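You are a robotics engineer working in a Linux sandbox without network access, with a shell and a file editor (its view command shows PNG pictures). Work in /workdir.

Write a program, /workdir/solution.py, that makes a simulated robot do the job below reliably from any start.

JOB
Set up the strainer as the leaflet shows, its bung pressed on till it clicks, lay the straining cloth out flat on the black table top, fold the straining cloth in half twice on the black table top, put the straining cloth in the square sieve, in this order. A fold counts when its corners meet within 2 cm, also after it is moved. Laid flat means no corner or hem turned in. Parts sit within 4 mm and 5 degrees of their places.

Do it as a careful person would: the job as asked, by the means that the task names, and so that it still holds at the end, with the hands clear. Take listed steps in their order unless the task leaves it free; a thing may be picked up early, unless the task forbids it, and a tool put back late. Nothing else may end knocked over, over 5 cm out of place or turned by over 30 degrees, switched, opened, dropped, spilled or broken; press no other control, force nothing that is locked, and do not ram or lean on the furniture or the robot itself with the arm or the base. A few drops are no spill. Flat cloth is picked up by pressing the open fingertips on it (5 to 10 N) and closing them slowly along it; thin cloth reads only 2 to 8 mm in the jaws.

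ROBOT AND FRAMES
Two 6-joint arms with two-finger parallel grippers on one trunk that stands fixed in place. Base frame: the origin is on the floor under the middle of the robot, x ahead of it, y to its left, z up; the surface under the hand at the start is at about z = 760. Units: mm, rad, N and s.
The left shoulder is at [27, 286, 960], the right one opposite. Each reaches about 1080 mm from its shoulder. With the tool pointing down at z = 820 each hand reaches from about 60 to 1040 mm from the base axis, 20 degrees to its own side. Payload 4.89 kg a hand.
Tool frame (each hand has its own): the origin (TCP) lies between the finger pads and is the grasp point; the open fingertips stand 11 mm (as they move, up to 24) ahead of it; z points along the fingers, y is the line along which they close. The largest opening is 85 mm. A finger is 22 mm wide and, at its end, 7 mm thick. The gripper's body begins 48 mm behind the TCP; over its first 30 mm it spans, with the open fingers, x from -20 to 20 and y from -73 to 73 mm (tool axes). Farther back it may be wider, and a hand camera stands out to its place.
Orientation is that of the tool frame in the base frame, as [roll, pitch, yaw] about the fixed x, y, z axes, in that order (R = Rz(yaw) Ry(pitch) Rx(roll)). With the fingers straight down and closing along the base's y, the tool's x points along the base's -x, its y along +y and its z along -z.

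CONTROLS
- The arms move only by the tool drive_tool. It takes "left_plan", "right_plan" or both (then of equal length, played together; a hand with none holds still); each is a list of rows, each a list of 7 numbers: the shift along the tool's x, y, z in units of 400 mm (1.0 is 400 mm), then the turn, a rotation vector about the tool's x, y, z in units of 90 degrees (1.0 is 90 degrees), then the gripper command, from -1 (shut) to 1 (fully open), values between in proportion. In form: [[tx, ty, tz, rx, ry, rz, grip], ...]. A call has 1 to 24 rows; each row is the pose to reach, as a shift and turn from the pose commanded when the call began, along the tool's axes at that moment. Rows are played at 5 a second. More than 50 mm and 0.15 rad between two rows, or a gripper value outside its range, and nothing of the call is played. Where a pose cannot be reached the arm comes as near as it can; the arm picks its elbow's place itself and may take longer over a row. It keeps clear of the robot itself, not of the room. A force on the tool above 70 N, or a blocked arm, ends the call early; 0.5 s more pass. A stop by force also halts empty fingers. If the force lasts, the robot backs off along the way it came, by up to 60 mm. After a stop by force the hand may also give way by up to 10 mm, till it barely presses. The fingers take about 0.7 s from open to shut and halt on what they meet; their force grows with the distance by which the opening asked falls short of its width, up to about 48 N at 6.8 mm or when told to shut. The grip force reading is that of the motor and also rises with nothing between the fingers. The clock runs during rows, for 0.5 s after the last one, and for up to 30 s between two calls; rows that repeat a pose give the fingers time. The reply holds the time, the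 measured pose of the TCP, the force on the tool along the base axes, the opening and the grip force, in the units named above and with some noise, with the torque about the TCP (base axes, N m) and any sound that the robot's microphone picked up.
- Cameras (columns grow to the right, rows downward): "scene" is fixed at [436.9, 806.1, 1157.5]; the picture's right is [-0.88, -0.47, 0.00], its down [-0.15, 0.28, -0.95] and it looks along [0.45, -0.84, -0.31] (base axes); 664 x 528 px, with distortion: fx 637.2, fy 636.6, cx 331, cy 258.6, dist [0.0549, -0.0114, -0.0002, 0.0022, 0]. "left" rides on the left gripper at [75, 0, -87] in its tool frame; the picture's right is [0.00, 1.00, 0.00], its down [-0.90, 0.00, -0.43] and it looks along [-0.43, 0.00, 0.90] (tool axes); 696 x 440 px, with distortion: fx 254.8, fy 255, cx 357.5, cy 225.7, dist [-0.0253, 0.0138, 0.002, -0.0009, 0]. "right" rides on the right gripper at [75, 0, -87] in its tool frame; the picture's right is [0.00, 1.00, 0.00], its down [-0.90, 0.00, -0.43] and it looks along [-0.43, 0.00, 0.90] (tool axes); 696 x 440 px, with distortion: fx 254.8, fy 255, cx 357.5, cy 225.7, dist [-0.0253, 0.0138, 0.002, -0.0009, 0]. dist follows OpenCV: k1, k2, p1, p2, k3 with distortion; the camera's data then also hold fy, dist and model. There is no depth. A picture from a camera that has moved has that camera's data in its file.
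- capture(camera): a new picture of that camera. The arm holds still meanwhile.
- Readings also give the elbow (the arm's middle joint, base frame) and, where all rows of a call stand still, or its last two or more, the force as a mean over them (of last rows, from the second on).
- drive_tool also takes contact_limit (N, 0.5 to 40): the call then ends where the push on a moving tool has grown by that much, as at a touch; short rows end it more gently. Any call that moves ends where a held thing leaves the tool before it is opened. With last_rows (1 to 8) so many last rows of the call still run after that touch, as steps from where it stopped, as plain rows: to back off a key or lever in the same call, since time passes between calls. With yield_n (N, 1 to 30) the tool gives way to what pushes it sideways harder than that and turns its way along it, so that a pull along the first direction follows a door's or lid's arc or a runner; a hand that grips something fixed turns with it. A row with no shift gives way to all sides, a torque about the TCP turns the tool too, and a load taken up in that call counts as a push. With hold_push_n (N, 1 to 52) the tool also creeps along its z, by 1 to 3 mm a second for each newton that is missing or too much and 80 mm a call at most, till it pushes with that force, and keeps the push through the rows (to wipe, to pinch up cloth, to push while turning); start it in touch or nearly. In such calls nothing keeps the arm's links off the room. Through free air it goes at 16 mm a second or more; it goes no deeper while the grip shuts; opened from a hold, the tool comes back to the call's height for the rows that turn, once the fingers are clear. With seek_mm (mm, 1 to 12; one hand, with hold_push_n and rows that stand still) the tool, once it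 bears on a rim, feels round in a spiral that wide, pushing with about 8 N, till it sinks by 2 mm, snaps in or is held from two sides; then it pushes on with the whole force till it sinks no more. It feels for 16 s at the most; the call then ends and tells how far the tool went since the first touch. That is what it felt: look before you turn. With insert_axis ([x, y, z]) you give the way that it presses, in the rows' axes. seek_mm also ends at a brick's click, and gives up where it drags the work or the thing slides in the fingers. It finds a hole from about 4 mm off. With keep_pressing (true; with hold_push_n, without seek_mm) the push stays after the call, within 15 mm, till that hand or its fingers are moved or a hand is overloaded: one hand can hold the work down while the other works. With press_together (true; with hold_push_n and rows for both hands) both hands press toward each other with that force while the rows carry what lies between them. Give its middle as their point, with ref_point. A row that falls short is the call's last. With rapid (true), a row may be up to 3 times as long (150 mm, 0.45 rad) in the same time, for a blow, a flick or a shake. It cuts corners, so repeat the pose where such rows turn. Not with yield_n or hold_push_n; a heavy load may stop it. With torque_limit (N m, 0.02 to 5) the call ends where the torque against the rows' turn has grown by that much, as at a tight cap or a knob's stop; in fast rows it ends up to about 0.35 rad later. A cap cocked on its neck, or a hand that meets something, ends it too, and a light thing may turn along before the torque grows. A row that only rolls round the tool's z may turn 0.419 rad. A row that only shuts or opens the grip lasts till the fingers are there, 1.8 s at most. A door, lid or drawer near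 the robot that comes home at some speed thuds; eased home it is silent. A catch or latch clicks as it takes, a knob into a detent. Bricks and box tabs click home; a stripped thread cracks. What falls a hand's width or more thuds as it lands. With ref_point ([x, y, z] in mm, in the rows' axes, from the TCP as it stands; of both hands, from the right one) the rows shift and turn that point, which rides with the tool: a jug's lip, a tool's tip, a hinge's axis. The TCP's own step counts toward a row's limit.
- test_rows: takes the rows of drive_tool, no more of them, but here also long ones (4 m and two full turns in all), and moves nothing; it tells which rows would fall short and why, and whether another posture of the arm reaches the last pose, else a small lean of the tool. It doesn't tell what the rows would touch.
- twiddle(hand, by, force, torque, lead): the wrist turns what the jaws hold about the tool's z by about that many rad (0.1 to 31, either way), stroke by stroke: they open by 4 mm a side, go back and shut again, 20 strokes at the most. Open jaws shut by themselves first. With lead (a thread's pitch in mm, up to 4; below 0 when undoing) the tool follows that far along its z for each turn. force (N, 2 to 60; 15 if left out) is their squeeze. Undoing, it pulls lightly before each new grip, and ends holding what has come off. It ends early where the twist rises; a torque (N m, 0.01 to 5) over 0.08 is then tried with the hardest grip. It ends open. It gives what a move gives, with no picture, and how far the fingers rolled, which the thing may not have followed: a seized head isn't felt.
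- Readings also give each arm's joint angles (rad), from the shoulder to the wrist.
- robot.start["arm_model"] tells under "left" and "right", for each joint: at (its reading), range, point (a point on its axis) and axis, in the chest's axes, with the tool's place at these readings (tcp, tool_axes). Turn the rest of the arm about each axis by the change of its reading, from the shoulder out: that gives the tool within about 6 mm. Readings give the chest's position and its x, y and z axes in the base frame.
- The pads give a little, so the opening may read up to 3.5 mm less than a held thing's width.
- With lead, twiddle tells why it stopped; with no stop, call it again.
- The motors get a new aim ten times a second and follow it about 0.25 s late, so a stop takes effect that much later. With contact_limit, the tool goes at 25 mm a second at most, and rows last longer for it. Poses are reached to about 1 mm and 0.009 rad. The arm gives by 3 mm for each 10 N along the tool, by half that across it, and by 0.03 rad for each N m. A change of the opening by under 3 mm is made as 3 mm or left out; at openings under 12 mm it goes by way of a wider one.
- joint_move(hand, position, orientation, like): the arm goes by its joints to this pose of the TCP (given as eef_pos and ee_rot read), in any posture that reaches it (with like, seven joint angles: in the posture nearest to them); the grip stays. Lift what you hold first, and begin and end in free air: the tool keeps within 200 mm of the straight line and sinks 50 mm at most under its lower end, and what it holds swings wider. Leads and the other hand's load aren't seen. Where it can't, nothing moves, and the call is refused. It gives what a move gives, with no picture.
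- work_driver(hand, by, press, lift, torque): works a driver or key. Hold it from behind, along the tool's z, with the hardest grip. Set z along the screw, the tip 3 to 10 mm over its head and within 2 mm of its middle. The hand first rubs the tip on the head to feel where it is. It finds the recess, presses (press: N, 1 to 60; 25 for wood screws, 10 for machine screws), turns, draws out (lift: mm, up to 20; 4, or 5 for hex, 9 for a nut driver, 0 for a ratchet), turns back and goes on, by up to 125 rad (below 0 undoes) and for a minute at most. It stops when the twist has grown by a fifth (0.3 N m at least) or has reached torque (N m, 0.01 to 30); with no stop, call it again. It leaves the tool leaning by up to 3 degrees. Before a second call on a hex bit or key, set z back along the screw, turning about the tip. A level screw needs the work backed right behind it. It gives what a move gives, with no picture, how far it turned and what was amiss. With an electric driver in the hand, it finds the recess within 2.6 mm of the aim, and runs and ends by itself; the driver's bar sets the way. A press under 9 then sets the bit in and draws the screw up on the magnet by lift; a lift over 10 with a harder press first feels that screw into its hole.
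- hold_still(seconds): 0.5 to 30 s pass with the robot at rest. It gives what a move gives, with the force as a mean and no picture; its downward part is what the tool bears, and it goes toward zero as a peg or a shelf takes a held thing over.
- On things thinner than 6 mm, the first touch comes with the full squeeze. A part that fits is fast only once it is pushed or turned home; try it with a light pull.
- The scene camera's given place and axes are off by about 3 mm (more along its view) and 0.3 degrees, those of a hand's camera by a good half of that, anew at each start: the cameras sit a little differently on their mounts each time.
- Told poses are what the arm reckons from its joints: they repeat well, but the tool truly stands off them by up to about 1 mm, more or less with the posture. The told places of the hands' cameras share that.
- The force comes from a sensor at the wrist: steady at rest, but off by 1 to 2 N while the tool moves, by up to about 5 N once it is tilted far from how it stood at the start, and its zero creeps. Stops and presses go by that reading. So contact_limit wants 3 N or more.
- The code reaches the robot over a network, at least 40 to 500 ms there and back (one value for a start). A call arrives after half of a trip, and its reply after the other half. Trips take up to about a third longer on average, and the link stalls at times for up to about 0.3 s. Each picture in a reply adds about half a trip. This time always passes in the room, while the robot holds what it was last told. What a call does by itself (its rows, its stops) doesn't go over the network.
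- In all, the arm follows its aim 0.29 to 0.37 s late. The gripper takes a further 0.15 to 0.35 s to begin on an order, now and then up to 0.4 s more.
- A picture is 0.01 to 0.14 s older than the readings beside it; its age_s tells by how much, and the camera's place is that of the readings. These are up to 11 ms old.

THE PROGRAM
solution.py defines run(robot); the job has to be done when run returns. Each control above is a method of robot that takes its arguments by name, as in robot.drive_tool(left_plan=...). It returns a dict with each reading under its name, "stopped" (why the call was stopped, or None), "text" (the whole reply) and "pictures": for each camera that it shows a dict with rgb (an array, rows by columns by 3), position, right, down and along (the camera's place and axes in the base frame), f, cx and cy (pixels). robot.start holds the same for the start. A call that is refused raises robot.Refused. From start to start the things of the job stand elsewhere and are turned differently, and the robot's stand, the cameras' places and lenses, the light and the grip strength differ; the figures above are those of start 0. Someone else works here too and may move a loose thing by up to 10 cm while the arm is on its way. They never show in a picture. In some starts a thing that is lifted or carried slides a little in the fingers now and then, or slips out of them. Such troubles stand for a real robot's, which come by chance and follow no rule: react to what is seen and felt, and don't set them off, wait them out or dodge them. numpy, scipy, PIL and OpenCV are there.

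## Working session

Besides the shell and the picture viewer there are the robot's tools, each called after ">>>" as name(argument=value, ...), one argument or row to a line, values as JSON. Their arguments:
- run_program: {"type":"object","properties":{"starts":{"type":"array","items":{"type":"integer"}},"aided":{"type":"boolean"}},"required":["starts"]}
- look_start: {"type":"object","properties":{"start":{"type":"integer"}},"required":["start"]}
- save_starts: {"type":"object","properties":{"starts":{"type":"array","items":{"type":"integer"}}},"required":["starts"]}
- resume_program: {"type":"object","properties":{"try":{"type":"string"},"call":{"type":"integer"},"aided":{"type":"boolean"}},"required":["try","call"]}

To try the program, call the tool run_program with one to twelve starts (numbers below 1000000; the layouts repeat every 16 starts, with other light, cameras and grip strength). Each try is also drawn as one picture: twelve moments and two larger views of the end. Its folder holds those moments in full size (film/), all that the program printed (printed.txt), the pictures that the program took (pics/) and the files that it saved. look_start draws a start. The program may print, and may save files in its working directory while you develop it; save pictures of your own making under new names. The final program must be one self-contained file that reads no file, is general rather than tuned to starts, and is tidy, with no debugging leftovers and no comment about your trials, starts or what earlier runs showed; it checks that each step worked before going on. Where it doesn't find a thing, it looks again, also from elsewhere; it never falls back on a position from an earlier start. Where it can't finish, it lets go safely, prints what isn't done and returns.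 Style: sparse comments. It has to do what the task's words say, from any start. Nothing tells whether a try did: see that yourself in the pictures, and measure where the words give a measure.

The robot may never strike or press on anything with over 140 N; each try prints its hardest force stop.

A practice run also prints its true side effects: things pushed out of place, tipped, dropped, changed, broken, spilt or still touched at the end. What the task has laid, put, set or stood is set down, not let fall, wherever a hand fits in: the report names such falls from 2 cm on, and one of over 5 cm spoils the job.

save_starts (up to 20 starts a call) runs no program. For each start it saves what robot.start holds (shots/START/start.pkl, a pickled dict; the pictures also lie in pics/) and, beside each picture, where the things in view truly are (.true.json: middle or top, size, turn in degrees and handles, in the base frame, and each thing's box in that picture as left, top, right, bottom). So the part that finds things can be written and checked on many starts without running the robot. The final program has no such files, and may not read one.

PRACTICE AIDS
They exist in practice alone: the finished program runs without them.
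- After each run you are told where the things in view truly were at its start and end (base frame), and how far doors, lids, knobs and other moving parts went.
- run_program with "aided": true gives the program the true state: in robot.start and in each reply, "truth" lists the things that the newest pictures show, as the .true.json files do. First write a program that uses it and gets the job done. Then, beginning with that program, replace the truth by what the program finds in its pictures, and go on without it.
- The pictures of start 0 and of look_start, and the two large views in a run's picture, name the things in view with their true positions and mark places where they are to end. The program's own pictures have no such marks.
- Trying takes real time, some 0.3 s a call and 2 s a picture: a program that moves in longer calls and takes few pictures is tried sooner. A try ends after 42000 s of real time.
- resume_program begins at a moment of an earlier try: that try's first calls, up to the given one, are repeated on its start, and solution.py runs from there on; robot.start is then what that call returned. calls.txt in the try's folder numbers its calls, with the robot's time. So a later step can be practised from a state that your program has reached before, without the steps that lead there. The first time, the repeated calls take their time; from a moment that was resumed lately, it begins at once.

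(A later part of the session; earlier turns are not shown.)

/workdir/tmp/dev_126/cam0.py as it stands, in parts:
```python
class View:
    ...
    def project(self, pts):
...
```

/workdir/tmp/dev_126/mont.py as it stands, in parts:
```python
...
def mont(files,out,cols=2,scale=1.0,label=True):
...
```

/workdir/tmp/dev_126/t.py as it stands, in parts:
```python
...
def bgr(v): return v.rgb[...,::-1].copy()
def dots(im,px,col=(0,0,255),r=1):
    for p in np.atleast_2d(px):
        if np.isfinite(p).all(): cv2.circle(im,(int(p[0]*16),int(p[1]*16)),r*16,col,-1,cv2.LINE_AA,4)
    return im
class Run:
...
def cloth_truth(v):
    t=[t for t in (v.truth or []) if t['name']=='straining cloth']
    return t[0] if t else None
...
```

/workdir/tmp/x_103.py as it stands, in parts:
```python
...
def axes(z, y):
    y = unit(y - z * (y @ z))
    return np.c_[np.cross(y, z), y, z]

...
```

View /workdir/tmp/a.png

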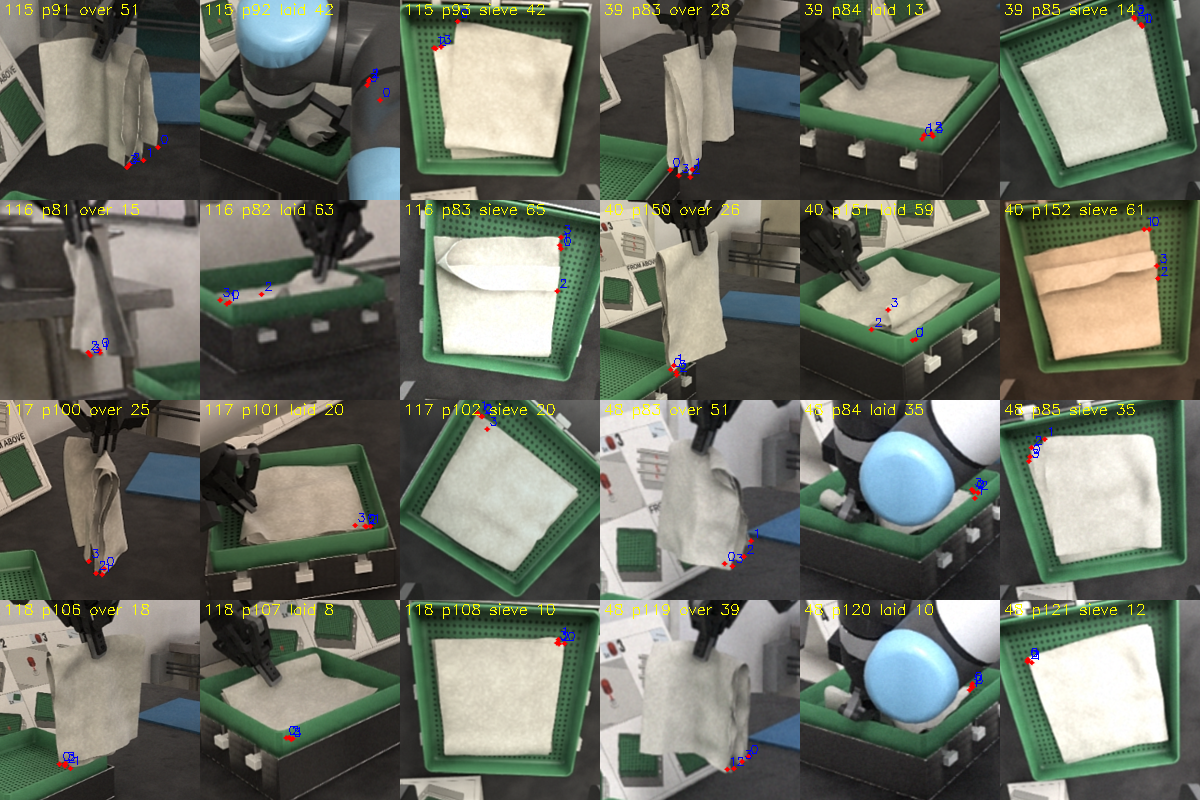

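```bash
cd /workdir; sed -n 420,595p dev/h_cloth.py
```

```text
        """The two corners most likely to be the ends of one hem, anticlockwise, and how likely that is.

        A hem from which the cloth can be drawn over the table's edge is preferred, for that brushes out what is tucked under."""
        def merit(a, b):
            arc, sag = outline.between(a, b)
            shape = np.interp(norm(a.tip - b.tip), [120, 220, 325, 350], [0, 1, 1, 0]) * np.interp(sag, [14, 60], [1, 0.3])
            return shape * np.interp(arc, [180, 275, 298, 335, 380], [0.2, 0.35, 1, 1, 0.4]) * (a.quality + 0.06) * (b.quality + 0.06)

        def preference(pair):
            return merit(*pair) * np.interp(unit(pair[1].tip - pair[0].tip)[1], [-0.6, -0.3], [0.3, 1])

        pair = max(((a, b) for a, b in itertools.permutations(corners, 2) if outline.steps(a, b) > 0), key=preference, default=None)
        return pair, merit(*pair) if pair else 0.0

    def spread(self, outline):
        """One round of work on a cloth that isn't flat yet. Rounds that gain nothing make the next ones try other ways."""
        corners, blunt, _ = outline.quad()
        shortest, area = side_lengths(corners).min(), outline.area / CLOTH_SIDE ** 2
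        if shortest > max(272, self.smoothed + 4) and area > 0.86 and blunt.max() < 10.5:
            self.smoothed = shortest
            log("ACT smooth")
            return self.smooth(corners)
        k = int(np.argmax(blunt))
        if self.brushed and shortest > 295 and 8 < blunt[k] < 22 and corners[k, 0] < self.cloth[0]:
            self.brushed, self.allowance = False, 2.0
            log("ACT sweep")
            return self.turn_out(corners[k], corners[k - 2], blunt[k])
        found = outline.corners()
        if not found:
            raise Mishap("no corner of the cloth shows")
        if not self.widest - 0.2 < area < self.widest + 0.05:
            self.widest, self.stalls = area, 0
        elif not self.setbacks:
            self.widest, self.stalls = max(self.widest, area), self.stalls + 1
        doubled = self.stalls > 0 and area < 0.7
        for c in found:
            c.quality *= np.exp(self.rng.normal() * 0.15 * (1 + 3 * self.setbacks + min(self.stalls, 4)))
            if any(norm(c.tip - q[:2]) < 45 for q in self.held):
                c.quality *= 0.3 if doubled else 1 if self.stalls else 2
        self.smoothed, self.allowance, self.brushed = 0.0, 0.0, False

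        pair, merit = self.best_pair(outline, found)
        corner, hem = max(((c, outline.hem(c, s)) for c in found for s in (1, -1)),
                          key=lambda o: o[0].quality * min(norm(o[1][-1] - o[0].tip), 240))
        log("corners", [(c.tip.astype(int).tolist(), round(c.quality, 2)) for c in found], merit, norm(hem[-1] - corner.tip))
        plans = []
        if merit > 0.03:
            shallow = doubled and not self.setbacks
            plans.append([self.corner_spots(c, k, HANDS[1 - k], shallow) for k, c in enumerate(pair)])
        if corner.quality > 0.15 and norm(hem[-1] - corner.tip) > 110 + 25 * self.setbacks:
            plans.append(self.hem_spots(corner, hem))
        log("ACT", ("pair" if merit > 0.03 else "hem" if plans else "bulge") + f" st{self.stalls}", len(plans))
        corner = max(found, key=lambda c: (c.quality + 0.02) * norm(c.tip - outline.middle))
        plans += [self.hem_spots(corner, outline.to_bulge(corner, self.rng)) for _ in range(3)]
        single = [[Spot(at(c.tip, TABLE) + c.inward * 30, c.inward, 40, cost=-5 * c.quality) for c in found]]
        poses = self.reach_for(*([single] if self.stalls % 5 == 4 else plans + [single]))
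        self.pinch(poses)
        self.held = []
        if len(poses) == 1:
            return self.draw_out(*poses)
        # Drawn toward the side on which its held hem lies, the cloth keeps the same face up.
        left, right = (self.spots[h].place[:2] for h in HANDS)
        self.lay_sheet(bool(cross(left - right, (left + right) / 2 - outline.points.mean(0)) > 0))

    # ------------------------------------------------------------ folding

    def fold_once(self, corners, blunt):
        """Takes the cloth by the middles of two opposite sides, and lays it down doubled. The hands keep their hold."""
        middles, plans = [at((corners[k - 1] + corners[k]) / 2, TABLE) for k in range(4)], []
        for k in sorted(range(4), key=lambda k: middles[k][1] + 6 * blunt[k - 1])[:2]:
            d = unit(middles[k - 2] - middles[k])
            # The right hand's camera faces the middle, which leaves its wrist room for turning the cloth over.
            plans.append([[Spot(middles[k - 2] - d * GRIP_IN, -d, 38, -d)], [Spot(middles[k] + d * GRIP_IN, d, 38, d, flips=(np.pi,))]])
        self.pinch(self.reach_for(*plans, orders=[HANDS]))
        yaws = np.pi + np.radians([0, 10, -10, 20, -20, 30, -30])
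        runways = self.runways((CLOTH_SIDE / 2 + 24, CLOTH_SIDE), 60, yaws, (500.0, 60.0), (0.7, 0.55, 0.4, 0.25), 30)
        lead, stages = CLOTH_SIDE / 4 - 14.5, self.swing(CLOTH_SIDE / 2 - 13)
        heights = self.obstacles()
        for runway in runways:
            runway.score -= self.turning_cost(runway.centre + runway.way * lead, -runway.way, heights)
        runways.sort(key=lambda runway: -runway.score)
        best = runways[0]
        grips = self.hang_pair(best.centre + best.way * (lead - stages[0][0]) + UP * stages[0][1], best.way, CLOTH_SIDE - 20)
        self.lay(grips, runways, lead, lambda runway: stages, 0.1)

    def fits(self, hand, poses, opening, heights):
        return all(self.arms.slack(hand, p, R) > 0 and self.arms.clearance(p, R, gripper_points(opening), heights) > 0 for p, R in poses)

    @staticmethod
    def tracing(held, corner, along, slant, lean):
        """Both hands' waypoints for getting the left one's lower finger under the raised edge, and along it to the corner.

        The right hand leans aside, and the left one enters with its pads parallel to the sloping cloth."""
        inward, raised = np.cross(UP, along), held + turn(UP * bearing(along)) @ RAISED
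        edge = at(raised - inward * GRIP_IN, TABLE + 1.5)
        end = corner - along * 29 + inward * 19 + UP * 1.5
        ways = {h: [] for h in HANDS}
        for tip, roll, top, tilt in ((edge + along * 45 - inward * 30 + UP * 80, 0.4, raised, 0.6),
                                     (edge + along * 8 - inward * 18 + UP * 25, 0.7, raised, 0.6),
                                     (edge + along * 8 - inward * 18, 0.7, raised, 0.6),
                                     (edge + along * 8 + inward * 16, 0.7, raised, 0.6),
                                     ((edge + inward * 16 + end) / 2, 0.2, raised, 0.5),
                                     (end, 0.0, held + along * 4 + inward * 3 + UP * 27, 0.0)):
            R, Q = slanted(inward, slant, roll), turn(-along * tilt) @ down(bearing(-inward), roll=lean + tilt / 6)
            ways["left"].append((on_lower_tip(tip, R, 44), R))
            ways["right"].append((top + inward * 7 * tilt - Q[:, 2] * tip_length(0), Q))
        return ways

    def tracing_slants(self, held, corner, along, heights):
        """The greatest slants, left and right, with which the hands can meet at the doubled cloth's right edge, or None."""
        for lean, slant in itertools.product((0.7, 0.55), (0.8, 0.7, 0.6)):
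            ways = self.tracing(held, corner, along, slant, lean)
            rolled = ways["right"][-1][1] @ turn(UP * np.pi)
            landing = on_tips(held + np.cross(UP, along) * (CLOTH_SIDE - 2 * GRIP_IN) - along * 30 + UP * 32, rolled), rolled
            if (self.fits("left", ways["left"][2:], 44, heights) and self.fits("right", ways["right"][-3:] + [landing], 0, heights)
                    and self.arms.least_gap({h: way[2:] for h, way in ways.items()}, 22) > ARM_GAP + 2):
                return slant, lean
        return None

    def page_turn(self, tips, middle, along, first, Q, heights):
        """Waypoints that take the fingertips over to the other side of the middle and draw them off, and the left hand's last slant.

        That slant is 0 where there is no room. The right hand, which stands at Q, rolls round its fingers."""
        inward = np.cross(UP, along)
        stages = [(0.12, 42, 0.4, 0), (0.35, 88, 1.15, 0), (0.57, 104, 1.8, 0), (0.8, 76, 2.45, 0), (0.96, 32, 2.95, 0),
                  (1, 6, np.pi, 0), (1, 19, np.pi, 18), (1, 32, np.pi, 30), (1, 95, np.pi, 30)]
        for last in (0.8, 0.6, 0.4, 0.25):
            ways = {h: [] for h in HANDS}
            for share, height, angle, off in stages:
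                turned = slanted(inward, np.clip(np.pi / 2 - angle, -last, first)), turn(-Q[:, 2] * angle) @ Q
                for hand, R, shift in zip(HANDS, turned, (inward * off, along * (5 * np.sin(angle) - 6 * share - off))):
                    tip = at(tips[hand], TABLE + height) + inward * share * (2 * (middle - tips[hand]) @ inward - 2)
                    ways[hand].append((on_tips(tip + shift, R), R))
            if all(self.fits(h, ways[h][4:], 18, heights) for h in HANDS):
                return ways, last
        return ways, 0.0

    def turning_cost(self, middle, along, heights):
        """How awkward the second fold would be with the middle of the first one there."""
        inward = np.cross(UP, along)
        held = middle - inward * (CLOTH_SIDE / 2 - GRIP_IN)
        slants = self.tracing_slants(held, held + along * HEM_OUT - inward * GRIP_IN, along, heights)
        if slants is None:
            return 400
        tips = {"left": held + along * (HEM_OUT - 29), "right": held}
        _, last = self.page_turn(tips, middle, along, slants[0], down(bearing(-inward), roll=slants[1]), heights)
        return 150 * (0.8 - slants[0]) + 70 * (0.7 - slants[1]) + 40 * (0.8 - last) + 300 * (not last)

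    def release_crease(self, hand):
        """Opens the hand that has laid the first fold down, and draws it off."""
        arms = self.arms
        with suppress(Slipped):
            self.clamp(hand, (14, 26, 26))
        back = arms.pos(hand) + self.crease * 27
        arms.move_all({hand: [(back + UP * 12,), (back + UP * 85, down(heading_of(arms.rot(hand))), 44.0)]}, 12.0)

    def doubled_outline(self, view):
        """The doubled cloth's corners, anticlockwise from the free one on the right, and how blunt they are."""
        outline = self.outline_in([view])
        if outline is None:
            raise Mishap("the cloth can't be seen on the table")
        corners, blunt, _ = outline.quad()
        first = int(np.argmax(corners @ (np.cross(UP, self.crease) - self.crease)[:2]))
        return [at(corner, TABLE) for corner in np.roll(corners, -first, 0)], np.roll(blunt, -first)

    def free_corners(self):
        """The doubled cloth's free corners, right and left, or None if the fold is amiss."""
        along, inward = -self.crease, np.cross(self.crease, UP)
        _S["tag"] = "half"
        (right, left, crease_end, _), blunt = self.doubled_outline(self.arms.inspect("left", self.cloth, 0.0, 420, 75))
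        offset = right - at(self.arms.tip("right"), TABLE) - along * HEM_OUT + inward * GRIP_IN
        log("half", right.round(), left.round(), crease_end.round(), blunt.round(), offset.round(), norm(left - right), norm(left - crease_end))
        if (abs(norm(left - right) - CLOTH_SIDE) < 16 and -12 < norm(left - crease_end) - CLOTH_SIDE / 2 < 14
                and blunt[:2].max() < 12 and norm(offset) < 20):
            return right, left
        return None
```

```bash
cd /workdir; for s in 129 139 128; do echo == $s; grep -n "TRIAL" runs/127_start$s/log.txt | tail -1 | cut -d: -f1 | xargs -I{} awk 'NR>={} && NR<={}+8' runs/127_start$s/log.txt | cut -c1-300; done; ls runs/127_start129; cat dev/z_dev.py | head -80; cat dev/y_run.py; cat dev/final.py
```

```text
== 129
[402 822s p103] TRIAL 5 B 0 0 1 gap 16 w 2.3 way 0.68 [[-80, 72, 4], [-79, 70, 3], [-79, 71, 2], [-80, 56, 1]] [[-2, 4, 3], [0, 5, 1], [0, 3, -2], [3, -12, -1]]
[409 834s p105] box [-7.3 10.5] [  1.3 -23.2   8.5 -19.1] [ 0.7  2.4  1.4 15.3] 12.0 0.0
[409 834s p105] JUDGED False gap 83
[409 834s p105] Traceback (most recent call last):
  File "solution.py", line 2810, in run
    main(Spy(robot))
    ~~~~^^^^^^^^^^^^
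  File "solution.py", line 2707, in run
    steps[0][1]()
== 139
[447 1011s p118] TRIAL 3 B 0 1 1 gap 27 w 2.3 way -2.8 [[-73, -83, 2], [-46, -78, 1], [-59, -76, 3], [-57, -84, 4]] [[-8, -3, -12], [13, -2, 14], [3, 4, -2], [-8, 1, 0]]
[454 1025s p120] box [-13.   16.7] [  8.7 -32.8  -7.9 -78.8] [2.2 0.9 3.6 4.1] 34.1 1137.5
[454 1025s p120] JUDGED False gap 71
[454 1025s p120] Traceback (most recent call last):
  File "solution.py", line 2810, in run
    main(Spy(robot))
    ~~~~^^^^^^^^^^^^
  File "solution.py", line 2707, in run
    steps[0][1]()
== 128
[415 910s p108] TRIAL 6 B 0 0 1 gap 26 w 2.0 way 1.59 [[-68, 42, 2], [-72, 59, 5], [-72, 65, 4], [-68, 68, 3]] [[19, 3, 1], [-9, -9, 0], [-15, 2, 0], [6, 4, 0]]
[421 920s p110] box [7.5 4.7] [  6.8  -4.9   0.9 -12.5] [2.4 4.5 5.9 2.4] 11.4 0.0
[421 920s p110] JUDGED True gap 26
[421 920s p110] Traceback (most recent call last):
  File "solution.py", line 2810, in run
    main(Spy(robot))
    ~~~~^^^^^^^^^^^^
  File "solution.py", line 2707, in run
    steps[0][1]()
calls.txt
clock.txt
film
film.png
log.txt
meta.pkl
pics
printed.txt
solution.py
state.pkl


import pickle, builtins, traceback, time, os, re
np.set_printoptions(precision=2, suppress=True, linewidth=200, legacy="1.25")
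_S = {"t": 0.0, "n": 0, "meta": [], "calls": 0}
_m = re.search(r"start(\d+)", os.getcwd())
START = int(_m.group(1)) if _m else -1

def print(*a, **k):
    with open("log.txt", "a") as f:
        builtins.print(f"[{_S['calls']} {_S['t']:.0f}s p{_S['n']}]", *a, file=f)
    with open("clock.txt", "a") as f:
        builtins.print(_S['calls'], _S['t'], time.time(), str(a[0])[:20], file=f)

log = print

class Spy:
    def __init__(self, robot):
        self._r, self.start, self.Refused = robot, robot.start, robot.Refused
        self.truth = robot.start.get("truth")
        if "arm_model" not in self.start or "left_eef_pos" not in self.start:
            self.start = dict(self.hold_still(seconds=0.5))
            self.start["arm_model"] = {"left": {"point": [[60, 420, 0]]}, "right": {"point": [[60, -420, 0]]}}
    def __getattr__(self, name):
        f = getattr(self._r, name)
        def call(**k):
            r = f(**k)
            _S["calls"] += 1
            _S["t"] = r.get("time", _S["t"])
            if name == "capture":
                self.truth = r.get("truth"); self.pic = r["pictures"][k["camera"]]
            extra = [l for l in r["text"].split("\n") if not l.startswith(("left_", "right_", "chest", "time", "taken", "stops so far")) and "as much as was" not in l and "joints allow" not in l and "every row" not in l]
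            if len(extra) == 1 and extra[0].startswith("stops so far") and "|" not in extra[0]: extra = []
            if extra: print("   >>", " | ".join(extra)[:130 if name == "test_rows" else 300])
            return r
        return call

_look = Arms.look
def _look2(self, camera):
    v = _look(self, camera)
    _S["n"] += 1
    pic = {k: x for k, x in self.robot.pic.items() if k != "rgb"}
    _S["meta"].append(dict(pic=pic, cam=camera, opening=self.width(camera) if camera in HANDS else None, mount=self.mount.get(camera),
                           truth=self.robot.truth, call=_S["calls"], tag=_S.pop("tag", None), now={k: x for k, x in self.now.items() if k not in ("pictures", "text", "truth", "arm_model")}))
    pickle.dump(_S["meta"], open("meta.pkl", "wb"))
    v.truth = self.robot.truth
    for t in v.truth or []:
        if t["name"] == "straining cloth" and _S.get("cloth"):
            K = np.array(t["own_corners"])
            print("   truth", K.astype(int).tolist(), t["top_z"], t["lies_open"], np.linalg.norm(K - np.roll(K, -1, 0), axis=1).astype(int))
    return v
Arms.look = _look2

def peek(job, tag=None):
    _S["tag"] = tag
    v = job.arms.look("scene")
    t = [t for t in v.truth or [] if t["name"] == "straining cloth"]
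    return np.array(t[0]["own_corners"]) if t else None

def tip_log(job, tag):
    arms = job.arms
    if not job.arms.robot.start.get("truth") and not job.arms.robot.truth: return
    _S["cloth"] = False; K = peek(job); _S["cloth"] = True
    if K is None: return
    if tag.startswith("ease"):
        _S["ref"] = {h: (arms.tip(h), unit(at(arms.tip(h) - arms.tip(OTHER[h]), 0)), int(np.argmin(np.linalg.norm(K - arms.tip(h), axis=1)))) for h in HANDS}
    log("TIPS", tag, [(h[0], [round((K[k] - p) @ o), round((K[k] - p) @ job.crease), round(K[k][2] - TABLE)], round((arms.tip(h) - p) @ o), round(arms.tip(h)[2] - TABLE), round(job.spots[h].opening)) for h, (p, o, k) in _S["ref"].items()])

def state(job, *cams):
    a = job.arms
    cloth = _S.get("cloth"); _S["cloth"] = False
    K = peek(job, "state")
    for h in cams:
        _S["tag"] = "grip"; a.look(h)
    _S["cloth"] = cloth
    hands = [(round(a.width(h), 1), (a.tip(h) - UP * TABLE).round().astype(int).tolist()) for h in HANDS]
    if K is None: return hands
    return hands, (K - UP * TABLE).round().astype(int).tolist(), "gap", int(max(norm(p - q) for p in K for q in K))

_recover = Bench.recover


def run(robot):
    job = Job(robot)
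    steps = [("press the bung on", job.do_bung), ("seat the bars", job.do_bars), ("seat the sieve", job.do_sieve),
             ("spread the cloth, fold it twice and put it in the sieve", job.do_cloth)]
    try:
        while steps:
            steps[0][1]()
            del steps[0]
    except GiveUp as trouble:
        print(f"Stopped: {trouble}. Not done: {'; '.join(name for name, _ in steps)}.")
        job.recover()
    else:
        print("The job is done.")
import glob,re
s="".join(open(f).read() for f in sorted(glob.glob('/workdir/dev/[a-y]_*.py')))
s="\n".join(l for l in s.split("\n") if not re.match(r'\s*(log\(|peek\(|_S\[)',l))
assert "_S" not in re.sub(r"[A-Z]_S","",s), [l for l in s.split("\n") if re.search(r"\b_S\b",l)]
open('/workdir/solution.py','w').write(s); compile(s,'s','exec'); print(len(s.split("\n")),"lines; longest",max(map(len,s.split("\n"))))
```

```bash
cd /workdir; sed -n '/def read(/,$p' dev/e_arms.py | head -330; grep -n "def persist" -A32 dev/f_strainer.py; cat dev/a_head.py | head -90
```

```text
185:    def persist(self, what, step, tries):
186-        """Repeats a step till it reports that its work is done."""
187-        for _ in range(tries):
188-            try:
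189-                if self.pan_lost:
190-                    self.search_for_pan()
191-                    self.calibrate_on_pan()
192-                    self.pan_lost = False
193-                if step():
194-                    return
195-            except Mishap as mishap:
196-                print(f"{what}: {mishap}")
197-                self.pan_lost |= isinstance(mishap, PanMoved)
198-                self.recover()
199-                self.sighting = None
200-        raise GiveUp(f"no success with {what}")
201-
202-
203-class Strainer(Bench):
204-    """The leaflet's steps: bung, bars, sieve."""
205-
206-    def __init__(self, robot):
207-        super().__init__(robot)
208-        self.filled, self.misses, self.strays = set(), [], []
209-        self.pressed = False
210-
211-    def look_round(self):
212-        views = self.overview(np.random.uniform(-40, 40))
213-        self.note_loose_things(views)
214-        return views
215-
216-    def nearer_hand(self, p, reach=860):
217-        return "left" if norm((p[:3] - self.arms.base["left"])[:2]) < reach or p[1] > -60 else "right"
"""Sets up the strainer, then spreads the straining cloth, folds it twice and puts it in the sieve."""
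import itertools
from contextlib import suppress
from dataclasses import dataclass

import cv2
import numpy as np
from scipy import fft, ndimage
from scipy.optimize import least_squares
from scipy.spatial.transform import Rotation

TABLE, TABLE_DEPTH = 760.0, 800.0
HANDS = ("left", "right")
OTHER = {"left": "right", "right": "left"}
UP = np.array([0.0, 0.0, 1.0])
ARM_GAP, BODY_CLEAR, LINK_RADIUS = 30.0, 272.0, 45.0
CAMERA_AT = np.array([75.0, 0.0, -87.0])
CAMERA_AXES = np.array([[0.0, 1.0, 0.0], [-0.9026, 0.0, -0.4305], [-0.4305, 0.0, 0.9026]])

PAN_SIDE, PAN_HEIGHT = 221.0, 60.0
NOTCHES, NOTCH_WIDTH, NOTCH_FLOOR = (-70.0, 0.0, 70.0), 13.4, 38.0
NIPPLE_TOP = 19.0
BAR_LENGTH, BAR_WIDTH, BAR_HEIGHT, HEAD_LENGTH, HEAD_WIDTH = 241.0, 11.0, 10.5, 8.0, 20.0
SIEVE_SIDE, SIEVE_HEIGHT, SIEVE_WALL, SIEVE_BITE = 208.0, 36.0, 4.0, 20.0
CLOTH_SIDE, CLOTH_HEAP, CLOTH_ROUNDS = 312.0, 75.0, 60
PLEAT, TWO_LAYERS, LAYER = 1.05, 1.4, 0.15
GRIP_IN, HEM_OUT, SKEW = 22.0, 143.0, 0.35
RAISED = np.array([20.0, 8.0, 57.0])
STRAINER = ("sieve", "pan", "walls", "heads")
BUNG_SIZE, BUNG_SEAT = 24.0, 18.5
BOARD_HEIGHT, RAIL_HEIGHT = 8.0, 16.0
BAR_ON_RAILS = TABLE + RAIL_HEIGHT + BAR_HEIGHT / 2


class GiveUp(Exception):
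    """The job can't go on."""


class Mishap(Exception):
    """A step went wrong; it may be tried again after a new look."""


class PanMoved(Mishap):
    pass


class Slipped(Mishap):
    pass


# ---------------------------------------------------------------- geometry

def wrap(a, period=2 * np.pi):
    return (a + period / 2) % period - period / 2


def unit(v):
    return np.asarray(v, float) / max(np.linalg.norm(v), 1e-9)


def norm(v):
    return float(np.linalg.norm(v))


def bearing(v):
    return float(np.arctan2(v[1], v[0]))


def toward(a):
    return np.array([np.cos(a), np.sin(a), 0.0])


def at(xy, z):
    return np.array([xy[0], xy[1], z], float)


def turn(rotvec):
    return Rotation.from_rotvec(rotvec).as_matrix()


def down(heading=0.0, lean=0.0, roll=0.0):
    """Fingers down with the camera behind them as seen along the heading.

    lean points the fingers along the heading, roll points them to its left."""
    return turn(UP * heading) @ turn([roll, 0, 0]) @ turn([0, -lean, 0]) @ np.diag([-1.0, 1.0, -1.0])


def heading_of(R):
    return bearing(R[:, 1]) - np.pi / 2
```

```bash
cd /workdir; grep -n "def " dev/e_arms.py | tr '\n' ';'; sed -n '/class Arms/,/def azimuth/p' dev/e_arms.py | head -120; sed -n '/def rows(/,/def look(/p' dev/e_arms.py | head -150; grep -n "def tip_length" -A5 dev/*.py | head; python3 - <<'E'
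import glob, cv2, numpy as np
ims=[]
for s in (129,139):
    f=sorted(glob.glob(f'runs/127_start{s}/pics/*scene.png'))[-2]
    ims.append(cv2.imread(f))
cv2.imwrite('tmp/rel3.png',np.hstack(ims))
E
```

```text
4:def gripper_points(opening):;16:    def __init__(self, robot, table):;26:    def pos(self, hand):;29:    def rot(self, hand):;32:    def width(self, hand):;35:    def holds(self, hand):;39:    def tip(self, hand):;42:    def force(self, hand):;45:    def torque(self, hand):;48:    def look(self, camera):;52:    def rest(self, seconds=0.5):;55:    def azimuth(self, hand, p, R):;61:    def slack(self, hand, p, R):;73:    def balls(self, hand, p, R):;89:    def gap(self, poses, leeway=0.0):;95:    def least_gap(self, paths, leeway=0.0):;98:    def clearance(self, p, R, points, heights):;102:    def plans(self, paths):;113:    def reaches(self, ways):;126:    def play(self, paths, **options):;153:    def rows(self, ways, step, angle=0.13):;175:    def move_all(self, ways, step=44.0, **options):;178:    def move(self, hand, p=None, R=None, opening=None, step=44.0, **options):;181:    def settle(self, hand, p, R):;187:    def jaws(self, hand, opening):;190:    def route(self, hand, p, R, opening=None, margin=18.0):;202:    def travel(self, hand, p, R, opening=None, step=44.0):;210:    def home(self, hand):;213:    def park(self, hand):;217:    def back_off(self):;225:    def part(self):;238:    def give_way(self, hand, p):;245:    def eye_pose(self, hand, target, heading, height, ahead, lean=0.0):;256:    def inspect(self, hand, target, heading, height, ahead, opening=85.0):;class Arms:
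    def __init__(self, robot, table):
        self.robot, self.table = robot, table
        self.now = robot.start
        self.asked = {h: 85.0 if self.width(h) > 83 else self.width(h) for h in HANDS}
        self.mount = {h: np.zeros(6) for h in HANDS}
        self.load = {h: np.zeros((0, 3)) for h in HANDS}
        self.sounds, self.trail = "", []
        chest = np.array(robot.start["chest position"], float)
        self.base = {h: chest + robot.start["arm_model"][h]["point"][0] for h in HANDS}

    def pos(self, hand):
        return np.array(self.now[hand + "_eef_pos"], float)

    def rot(self, hand):
        return Rotation.from_euler("xyz", self.now[hand + "_ee_rot"]).as_matrix()

    def width(self, hand):
        return self.now[hand + "_gripper_width"]

    def holds(self, hand):
        squeezes = self.asked[hand] == 0 or self.now[hand + "_grasp_force"] > 8
        return squeezes and self.width(hand) > self.asked[hand] + 0.4

    def tip(self, hand):
        return self.pos(hand) + self.rot(hand)[:, 2] * tip_length(self.width(hand))

    def force(self, hand):
        return np.array(self.now[hand + "_ft_force"], float)

    def torque(self, hand):
        return np.array(self.now[hand + "_wrist_torque"], float)

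    def look(self, camera):
        pic = self.robot.capture(camera=camera)["pictures"][camera]
        return View(pic, self.width(camera), self.mount[camera]) if camera in HANDS else View(pic)

    def rest(self, seconds=0.5):
        self.now = self.robot.hold_still(seconds=seconds)

    def azimuth(self, hand, p, R):
    def rows(self, ways, step, angle=0.13):
        """Even rows through each hand's waypoints (position, rotation, opening); None keeps a value."""
        paths = {hand: [] for hand in ways}
        last = {hand: (self.pos(hand), self.rot(hand), self.asked[hand]) for hand in ways}
        for stage in zip(*ways.values()):
            legs, count = {}, 1
            for hand, way in zip(ways, stage):
                p0, R0, _ = last[hand]
                way = (*way, None, None)[:3]
                p, R, opening = (old if new is None else new for old, new in zip(last[hand], way))
                p = np.asarray(p, float)
                a0, a1 = self.azimuth(hand, p0, R0), self.azimuth(hand, p, R)
                swing = wrap(heading_of(R) - a1) - wrap(heading_of(R0) - a0) + wrap(a1 - a0)
                tilt = Rotation.from_matrix(R0.T @ turn(-UP * swing) @ R).as_rotvec()
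                legs[hand], last[hand] = (p0, R0, p, swing, tilt, opening), (p, R, opening)
                count = max(count, norm(p - p0) / step, np.hypot(swing, norm(tilt)) / angle)
            count = int(np.ceil(count))
            for hand, (p0, R0, p, swing, tilt, opening) in legs.items():
                paths[hand] += [(p0 + (p - p0) * f, turn(UP * swing * f) @ R0 @ turn(tilt * f), opening)
                                for f in np.arange(1, count + 1) / count]
        return paths

    def move_all(self, ways, step=44.0, **options):
        return self.play(self.rows(ways, step), **options)

    def move(self, hand, p=None, R=None, opening=None, step=44.0, **options):
        return self.move_all({hand: [(p, R, opening)]}, step, **options)

    def settle(self, hand, p, R):
        for _ in range(3):
            if norm(self.pos(hand) - p) < 0.45 and Rotation.from_matrix(R.T @ self.rot(hand)).magnitude() < 0.0025:
                return
            self.move(hand, p, R)

    def jaws(self, hand, opening):
        self.play({hand: [(self.pos(hand), self.rot(hand), opening)] * 3})

    def route(self, hand, p, R, opening=None, margin=18.0):
        """Waypoints up, across at the least height that clears everything, and down."""
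        p0, R0 = self.pos(hand), self.rot(hand)
        opening = self.asked[hand] if opening is None else opening
        points = np.vstack([gripper_points(max(opening, self.width(hand))), self.load[hand]])
        heights = self.table.heights(margin=12)
        level = self.rows({hand: [(at(p, p0[2]), R)]}, 20.0)[hand]
        z = p0[2] + margin - min(self.clearance(q, Q, points, heights) for q, Q, _ in level + [(p0, R0, 0)])
        if z <= min(p0[2], p[2]):
            return [(p0, R0), (p, R, opening), (p,)]
        return [(at(p0, max(z, p0[2])), R0), (at(p, max(z, p[2])), R, opening), (p,)]

    def travel(self, hand, p, R, opening=None, step=44.0):
        self.give_way(OTHER[hand], p)
        self.move_all({hand: self.route(hand, p, R, opening)}, step)
        if norm(self.pos(hand) - p) > 4:
            self.move(hand, p, R, step=step)
        if norm(self.pos(hand) - p) > 8:
            raise Mishap(f"the {hand} hand doesn't get to its place")

    def home(self, hand):
        return at(self.base[hand] + [380, 40 if hand == "left" else -40, 0], TABLE + 270), down()

    def park(self, hand):
        if norm(self.pos(hand) - self.home(hand)[0]) > 20:
            self.move_all({hand: self.route(hand, *self.home(hand), margin=40)})

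    def back_off(self):
        """Where the arms have come too close, they go back the way they came."""
        if self.gap({}) < ARM_GAP:
            for ways in self.trail[::-1]:
                self.move_all(ways, 15.0)
                if self.gap({}) > 3 * ARM_GAP:
                    break

    def part(self):
        """Steps the hands away from each other while the arms are close."""
        heights = self.table.heights(("cloth",), 12)
        steps = [40 * unit(step) for step in itertools.product((-1, 0, 1), (-1, 0, 1), (0, 1)) if any(step)]
        for _ in range(8):
            if self.gap({}) > 2 * ARM_GAP:
                return
            poses = [(hand, self.pos(hand) + step, self.rot(hand)) for hand in HANDS for step in steps]
            free = [(hand, p, R) for hand, p, R in poses
                    if self.slack(hand, p, R) > 0 and self.clearance(p, R, gripper_points(self.width(hand)), heights) > 0]
            with suppress(Mishap, ValueError):
                self.move(*max(free, key=lambda pose: self.gap({pose[0]: pose[1:]})), step=15.0)

    def give_way(self, hand, p):
        """Parks an idle hand that is near where the other one is going."""
        side = 1 if hand == "left" else -1
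        inner = min(side * self.pos(hand)[1], side * self.base[hand][1])
        if not self.holds(hand) and inner - max(side * p[1], side * self.pos(OTHER[hand])[1]) < 330:
            self.park(hand)

    def eye_pose(self, hand, target, heading, height, ahead, lean=0.0):
        """A pose with the camera so far over and behind the target, or as near to that as is safe."""
        heights, points = self.table.heights(margin=12), gripper_points(85)
        inward = unit(at(self.base[hand] - target, 0))
        for back in np.arange(0, 260, 15.0):
            R = down(heading, lean)
            p = target + UP * height - toward(heading) * ahead + inward * back - R @ CAMERA_AT
            if self.slack(hand, p, R) > 0 and self.clearance(p, R, points, heights) > 25:
                return p, R
        return None

    def inspect(self, hand, target, heading, height, ahead, opening=85.0):
        for change in (0, 0.5, -0.5, 1.0, -1.0, np.pi):
            pose = self.eye_pose(hand, np.asarray(target, float)[:3], heading + change, height, ahead)
            if pose is not None:
                self.travel(hand, *pose, opening)
                return self.look(hand)
        raise Mishap(f"the {hand} hand can't look there")

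dev/a_head.py:92:def tip_length(opening):
dev/a_head.py-93-    return float(np.interp(opening, [0, 20, 40, 60, 85], [24.2, 24.2, 22.7, 19.0, 11.0]))
dev/a_head.py-94-
dev/a_head.py-95-
dev/a_head.py-96-def square(centre, yaw, side, other=None):
dev/a_head.py-97-    half = np.array([[1, 1], [-1, 1], [-1, -1], [1, -1]]) * [side / 2, (other or side) / 2]
```

View /workdir/tmp/rel3.png

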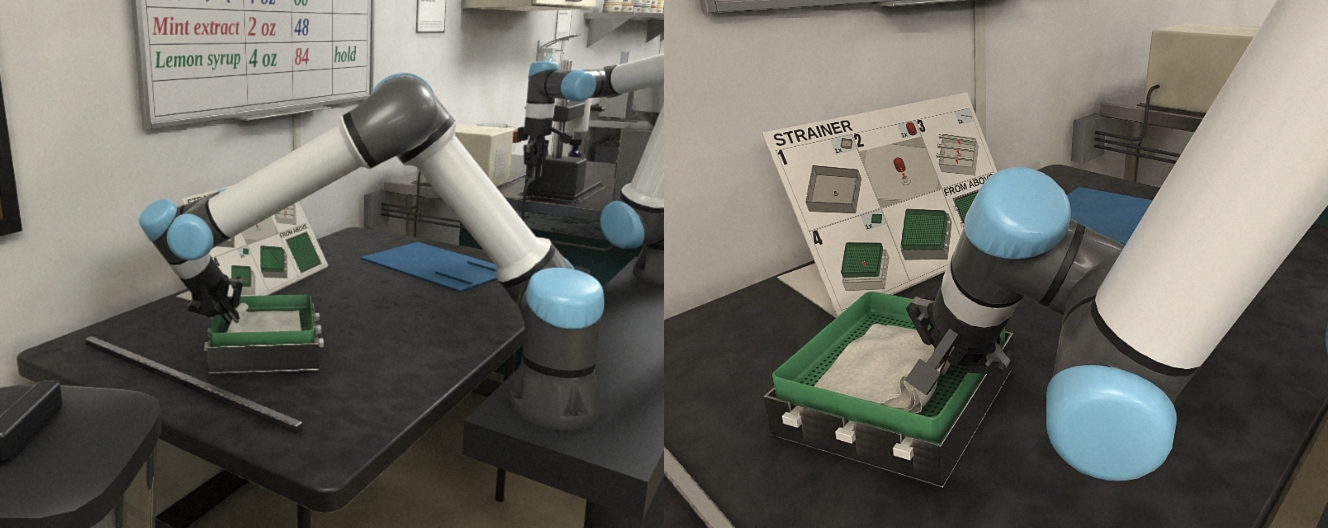

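```bash
cd /workdir; printf 'def run(robot):\n    robot.hold_still(seconds=0.5)\n' > solution.py
```

```text
(no output)
```

>>> run_program(
  starts=[128],
  aided=true,
)

```text
start 128: the program ran to its end; ended at 1 s after 1 calls; force stops 0; side effects: none; picture: runs/128_start128/film.png
truly, at the start (base frame, mm): straining pan middle [820.0, 320.0, 790.0], turned 2.0 degrees; support bar middle [642.0, -408.0, 781.0], turned -94.0 degrees; support bar middle [688.0, -412.0, 781.0], turned -94.0 degrees; support bar middle [734.0, -415.0, 781.0], turned -94.0 degrees; square sieve middle [981.0, -441.0, 786.0], turned -36.0 degrees; drain bung middle [611.0, 17.0, 772.0], turned -37.0 degrees; straining cloth middle [704.0, -49.0, 781.0], its own corners [[677.0, -96.0, 761.0], [776.0, -86.0, 761.0], [753.0, -32.0, 826.0], [560.0, -20.0, 761.0]], 21% lying open; black table top top [775.0, 0.0, 760.0], turned 0.0 degrees; square sieve top [981.0, -441.0, 772.0], turned -36.0 degrees; sieve board middle [809.0, -421.0, 768.0], turned -94.0 degrees
truly, at the end (base frame, mm): straining pan middle [820.0, 320.0, 790.0], turned 2.0 degrees; support bar middle [642.0, -408.0, 781.0], turned -94.0 degrees; support bar middle [688.0, -412.0, 781.0], turned -94.0 degrees; support bar middle [734.0, -415.0, 781.0], turned -94.0 degrees; square sieve middle [981.0, -441.0, 786.0], turned -36.0 degrees; drain bung middle [611.0, 17.0, 772.0], turned -37.0 degrees; straining cloth middle [704.0, -49.0, 781.0], its own corners [[677.0, -96.0, 761.0], [776.0, -86.0, 761.0], [753.0, -32.0, 826.0], [560.0, -20.0, 761.0]], 21% lying open; black table top top [775.0, 0.0, 760.0], turned 0.0 degrees; square sieve top [981.0, -441.0, 772.0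], turned -36.0 degrees; sieve board middle [809.0, -421.0, 768.0], turned -94.0 degrees
```

```bash
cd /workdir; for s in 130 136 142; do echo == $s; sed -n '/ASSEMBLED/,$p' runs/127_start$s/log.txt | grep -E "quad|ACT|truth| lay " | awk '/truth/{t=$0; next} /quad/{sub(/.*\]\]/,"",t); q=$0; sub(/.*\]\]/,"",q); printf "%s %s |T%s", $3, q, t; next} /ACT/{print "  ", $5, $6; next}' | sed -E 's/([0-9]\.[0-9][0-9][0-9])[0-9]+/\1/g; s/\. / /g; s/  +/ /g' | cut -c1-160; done
```

```text
== 130
p54] [195 139 149 212.] [16 1 3 8.] 53.1 0.36 0.0 |T 825.0 0.35 [ 70 117 246 146] hem st0
p57] [205 148 229 200.] [4 5 4 3.] 56.0 0.413 0.0 |T 804.0 0.41 [116 162 241 196] pair st0
p60] [ 12 441 36 424.] [ 1 2 10 0.] 177.0 0.464 0.0 |T 780.0 0.46 [285 290 281 276] hem st0
p63] [198 286 89 203.] [10 9 10 1.] 17.0 0.297 0.0 |T 806.0 0.3 [156 121 138 182] bulge st1
p68] [184 311 86 193.] [ 7 13 10 2.] 27.3 0.325 0.060 |T 795.0 0.32 [144 105 137 162] bulge st2
p71] [267 141 213 303.] [14 4 7 4.] 13.1 0.453 0.0 |T 788.0 0.43 [241 129 154 293] pair st3
p74] [279 239 306 324.] [11 12 2 15.] 42.5 0.779 0.0 |T 784.0 0.76 [227 206 291 293] pair st0
p77] [310 304 313 279.] [11 2 11 3.] 28.2 0.971 0.0 |T 773.0 0.95 [267 271 287 290] pair st0
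p80] [307 312 281 312.] [ 2 13 2 11.] 26.9 0.967 0.0 |T 772.0 0.94 [268 274 288 286] pair st1
p83] [310 299 296 306.] [ 1 4 7 18.] 14.8 0.976 0.0 |T 774.0 0.96 [265 275 303 278] sweep 
p85] [309 299 309 305.] [ 1 4 7 13.] 13.9 0.983 0.0 |T 782.0 0.96 [286 290 303 278] pair st2
== 136
p44] [135 174 132 275.] [1 1 6 7.] 56.1 0.372 0.0 |T 815.0 0.37 [134 139 253 146] pair st0
p47] [217 294 288 315.] [ 1 1 20 3.] 21.8 0.757 0.0 |T 787.0 0.74 [315 211 267 282] pair st0
p50] [175 314 128 335.] [27 1 3 4.] 61.0 0.531 0.0 |T 793.0 0.52 [245 137 254 142] hem st0
p53] [305 291 301 176.] [2 7 2 3.] 25.2 0.754 0.0 |T 782.0 0.75 [171 308 279 299] pair st0
p56] [312 267 302 294.] [2 1 7 1.] 30.9 0.931 0.0 |T 778.0 0.92 [275 250 301 281] pair st0
p59] [316 311 276 312.] [2 7 2 4.] 13.0 0.939 0.0 |T 778.0 0.91 [310 315 310 244] smooth 
p61] [316 311 285 312.] [5 6 2 3.] 17.7 0.912 0.0 |T 776.0 0.89 [308 311 309 251] smooth 
p63] [320 313 286 313.] [3 7 2 3.] 15.8 0.937 0.0 |T 776.0 0.92 [311 315 310 253] pair st1
p66] [314 316 309 281.] [2 5 6 1.] 9.5 0.938 0.0 |T 776.0 0.92 [308 309 309 253] smooth 
p68] [312 312 312 283.] [3 5 5 2.] 10.0 0.919 0.0 |T 776.0 0.9 [307 306 311 252] pair st2
p71] [309 302 305 285.] [ 2 13 6 3.] 15.5 0.925 0.0 |T 776.0 0.91 [283 282 311 251] pair st3
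p74] [312 295 267 312.] [6 8 7 3.] 13.4 0.907 0.0 |T 778.0 0.89 [307 306 300 223] pair st4
p76] [ 92 337 73 371.] [ 3 5 1 15.] 74.3 0.397 0.0 |T 796.0 0.41 [203 200 191 235] bulge st0
p79] [297 244 278 314.] [ 3 10 2 5.] 23.6 0.869 0.0 |T 785.0 0.85 [263 308 283 211] pair st0
== 142
p66] [188 186 211 100.] [1 4 2 6.] 34.0 0.327 0.0 |T 819.0 0.32 [ 88 95 243 149] pair st0
p69] [266 310 324 313.] [1 1 8 3.] 11.9 0.918 0.0 |T 777.0 0.89 [311 233 301 315] pair st0
p72] [276 285 313 313.] [1 7 2 2.] 19.6 0.941 0.0 |T 784.0 0.92 [311 246 258 309] smooth 
p74] [279 279 310 311.] [1 8 2 5.] 14.5 0.89 0.0 |T 781.0 0.86 [308 234 265 304] pair st1
p77] [288 313 314 312.] [2 6 5 1.] 6.7 0.975 0.0 |T 776.0 0.95 [309 312 271 307] smooth 
p79] [296 318 321 316.] [1 4 4 4.] 3.7 1.005 0.0 |T 774.0 0.98 [316 315 281 312] smooth 
p81] [299 317 320 317.] [1 6 3 3.] 4.4 1.008 0.0 |T 774.0 0.98 [317 316 281 312] pair st0
p84] [288 306 321 316.] [2 2 5 3.] 6.8 0.973 0.0 |T 774.0 0.95 [316 315 275 306] smooth 
p86] [299 314 320 315.] [1 3 4 4.] 6.9 0.992 0.0 |T 774.0 0.96 [314 313 285 311] smooth 
p88] [299 315 320 316.] [1 2 5 3.] 5.9 0.995 0.0 |T 774.0 0.97 [316 314 285 312] pair st1
p90] [ 22 803 458 403.] [ 2 2 477 21.] 174.1 0.419 0.0 |T 795.0 0.42 [114 243 206 160] bulge st0
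p93] [262 257 222 303.] [2 3 0 2.] 31.5 0.715 0.0 |T 784.0 0.7 [221 286 231 207] pair st0
p96] [249 265 251 288.] [ 5 10 7 2.] 21.2 0.755 0.0 |T 788.0 0.74 [252 263 208 233] pair st1
p98] [ 79 166 167 137.] [ 3 1 15 11.] 25.2 0.213 0.0 |T 809.0 0.2 [36 18 52 99] bulge st0
```

```bash
cd /workdir; dev/py <<'E'
from t import *
ims=[];px=190
for s in (130,136,142):
    r=Run(f'/workdir/runs/127_start{s}')
    ks=[k for k,m in enumerate(r.meta) if m.get('tag')=='see'][-14:]
    row=[]
    for k in ks:
        v=r[k+1];t=cloth_truth(v)
        if t is None: continue
        K=np.array(t['own_corners']);c0=np.array(t['centre']);c=v.project(c0)
        size=int(v.K[0,0]*470/((c0-v.pos)@v.axes[2]))
        im=cv2.resize(cv2.getRectSubPix(bgr(v),(size,size),(float(c[0]),float(c[1]))),(px,px),interpolation=cv2.INTER_AREA)
        for q in K: dots(im,(v.project(q)-c)*px/size+px/2,(0,0,255),2)
        cv2.putText(im,f"{s} p{k+2}",(3,14),0,.5,(0,255,255),1);row.append(im)
    ims+=row+[np.zeros((px,px,3),np.uint8)]*(14-len(row))
mont(ims,'/workdir/tmp/a.png',7,1)
E
```

```text
(no output)
```

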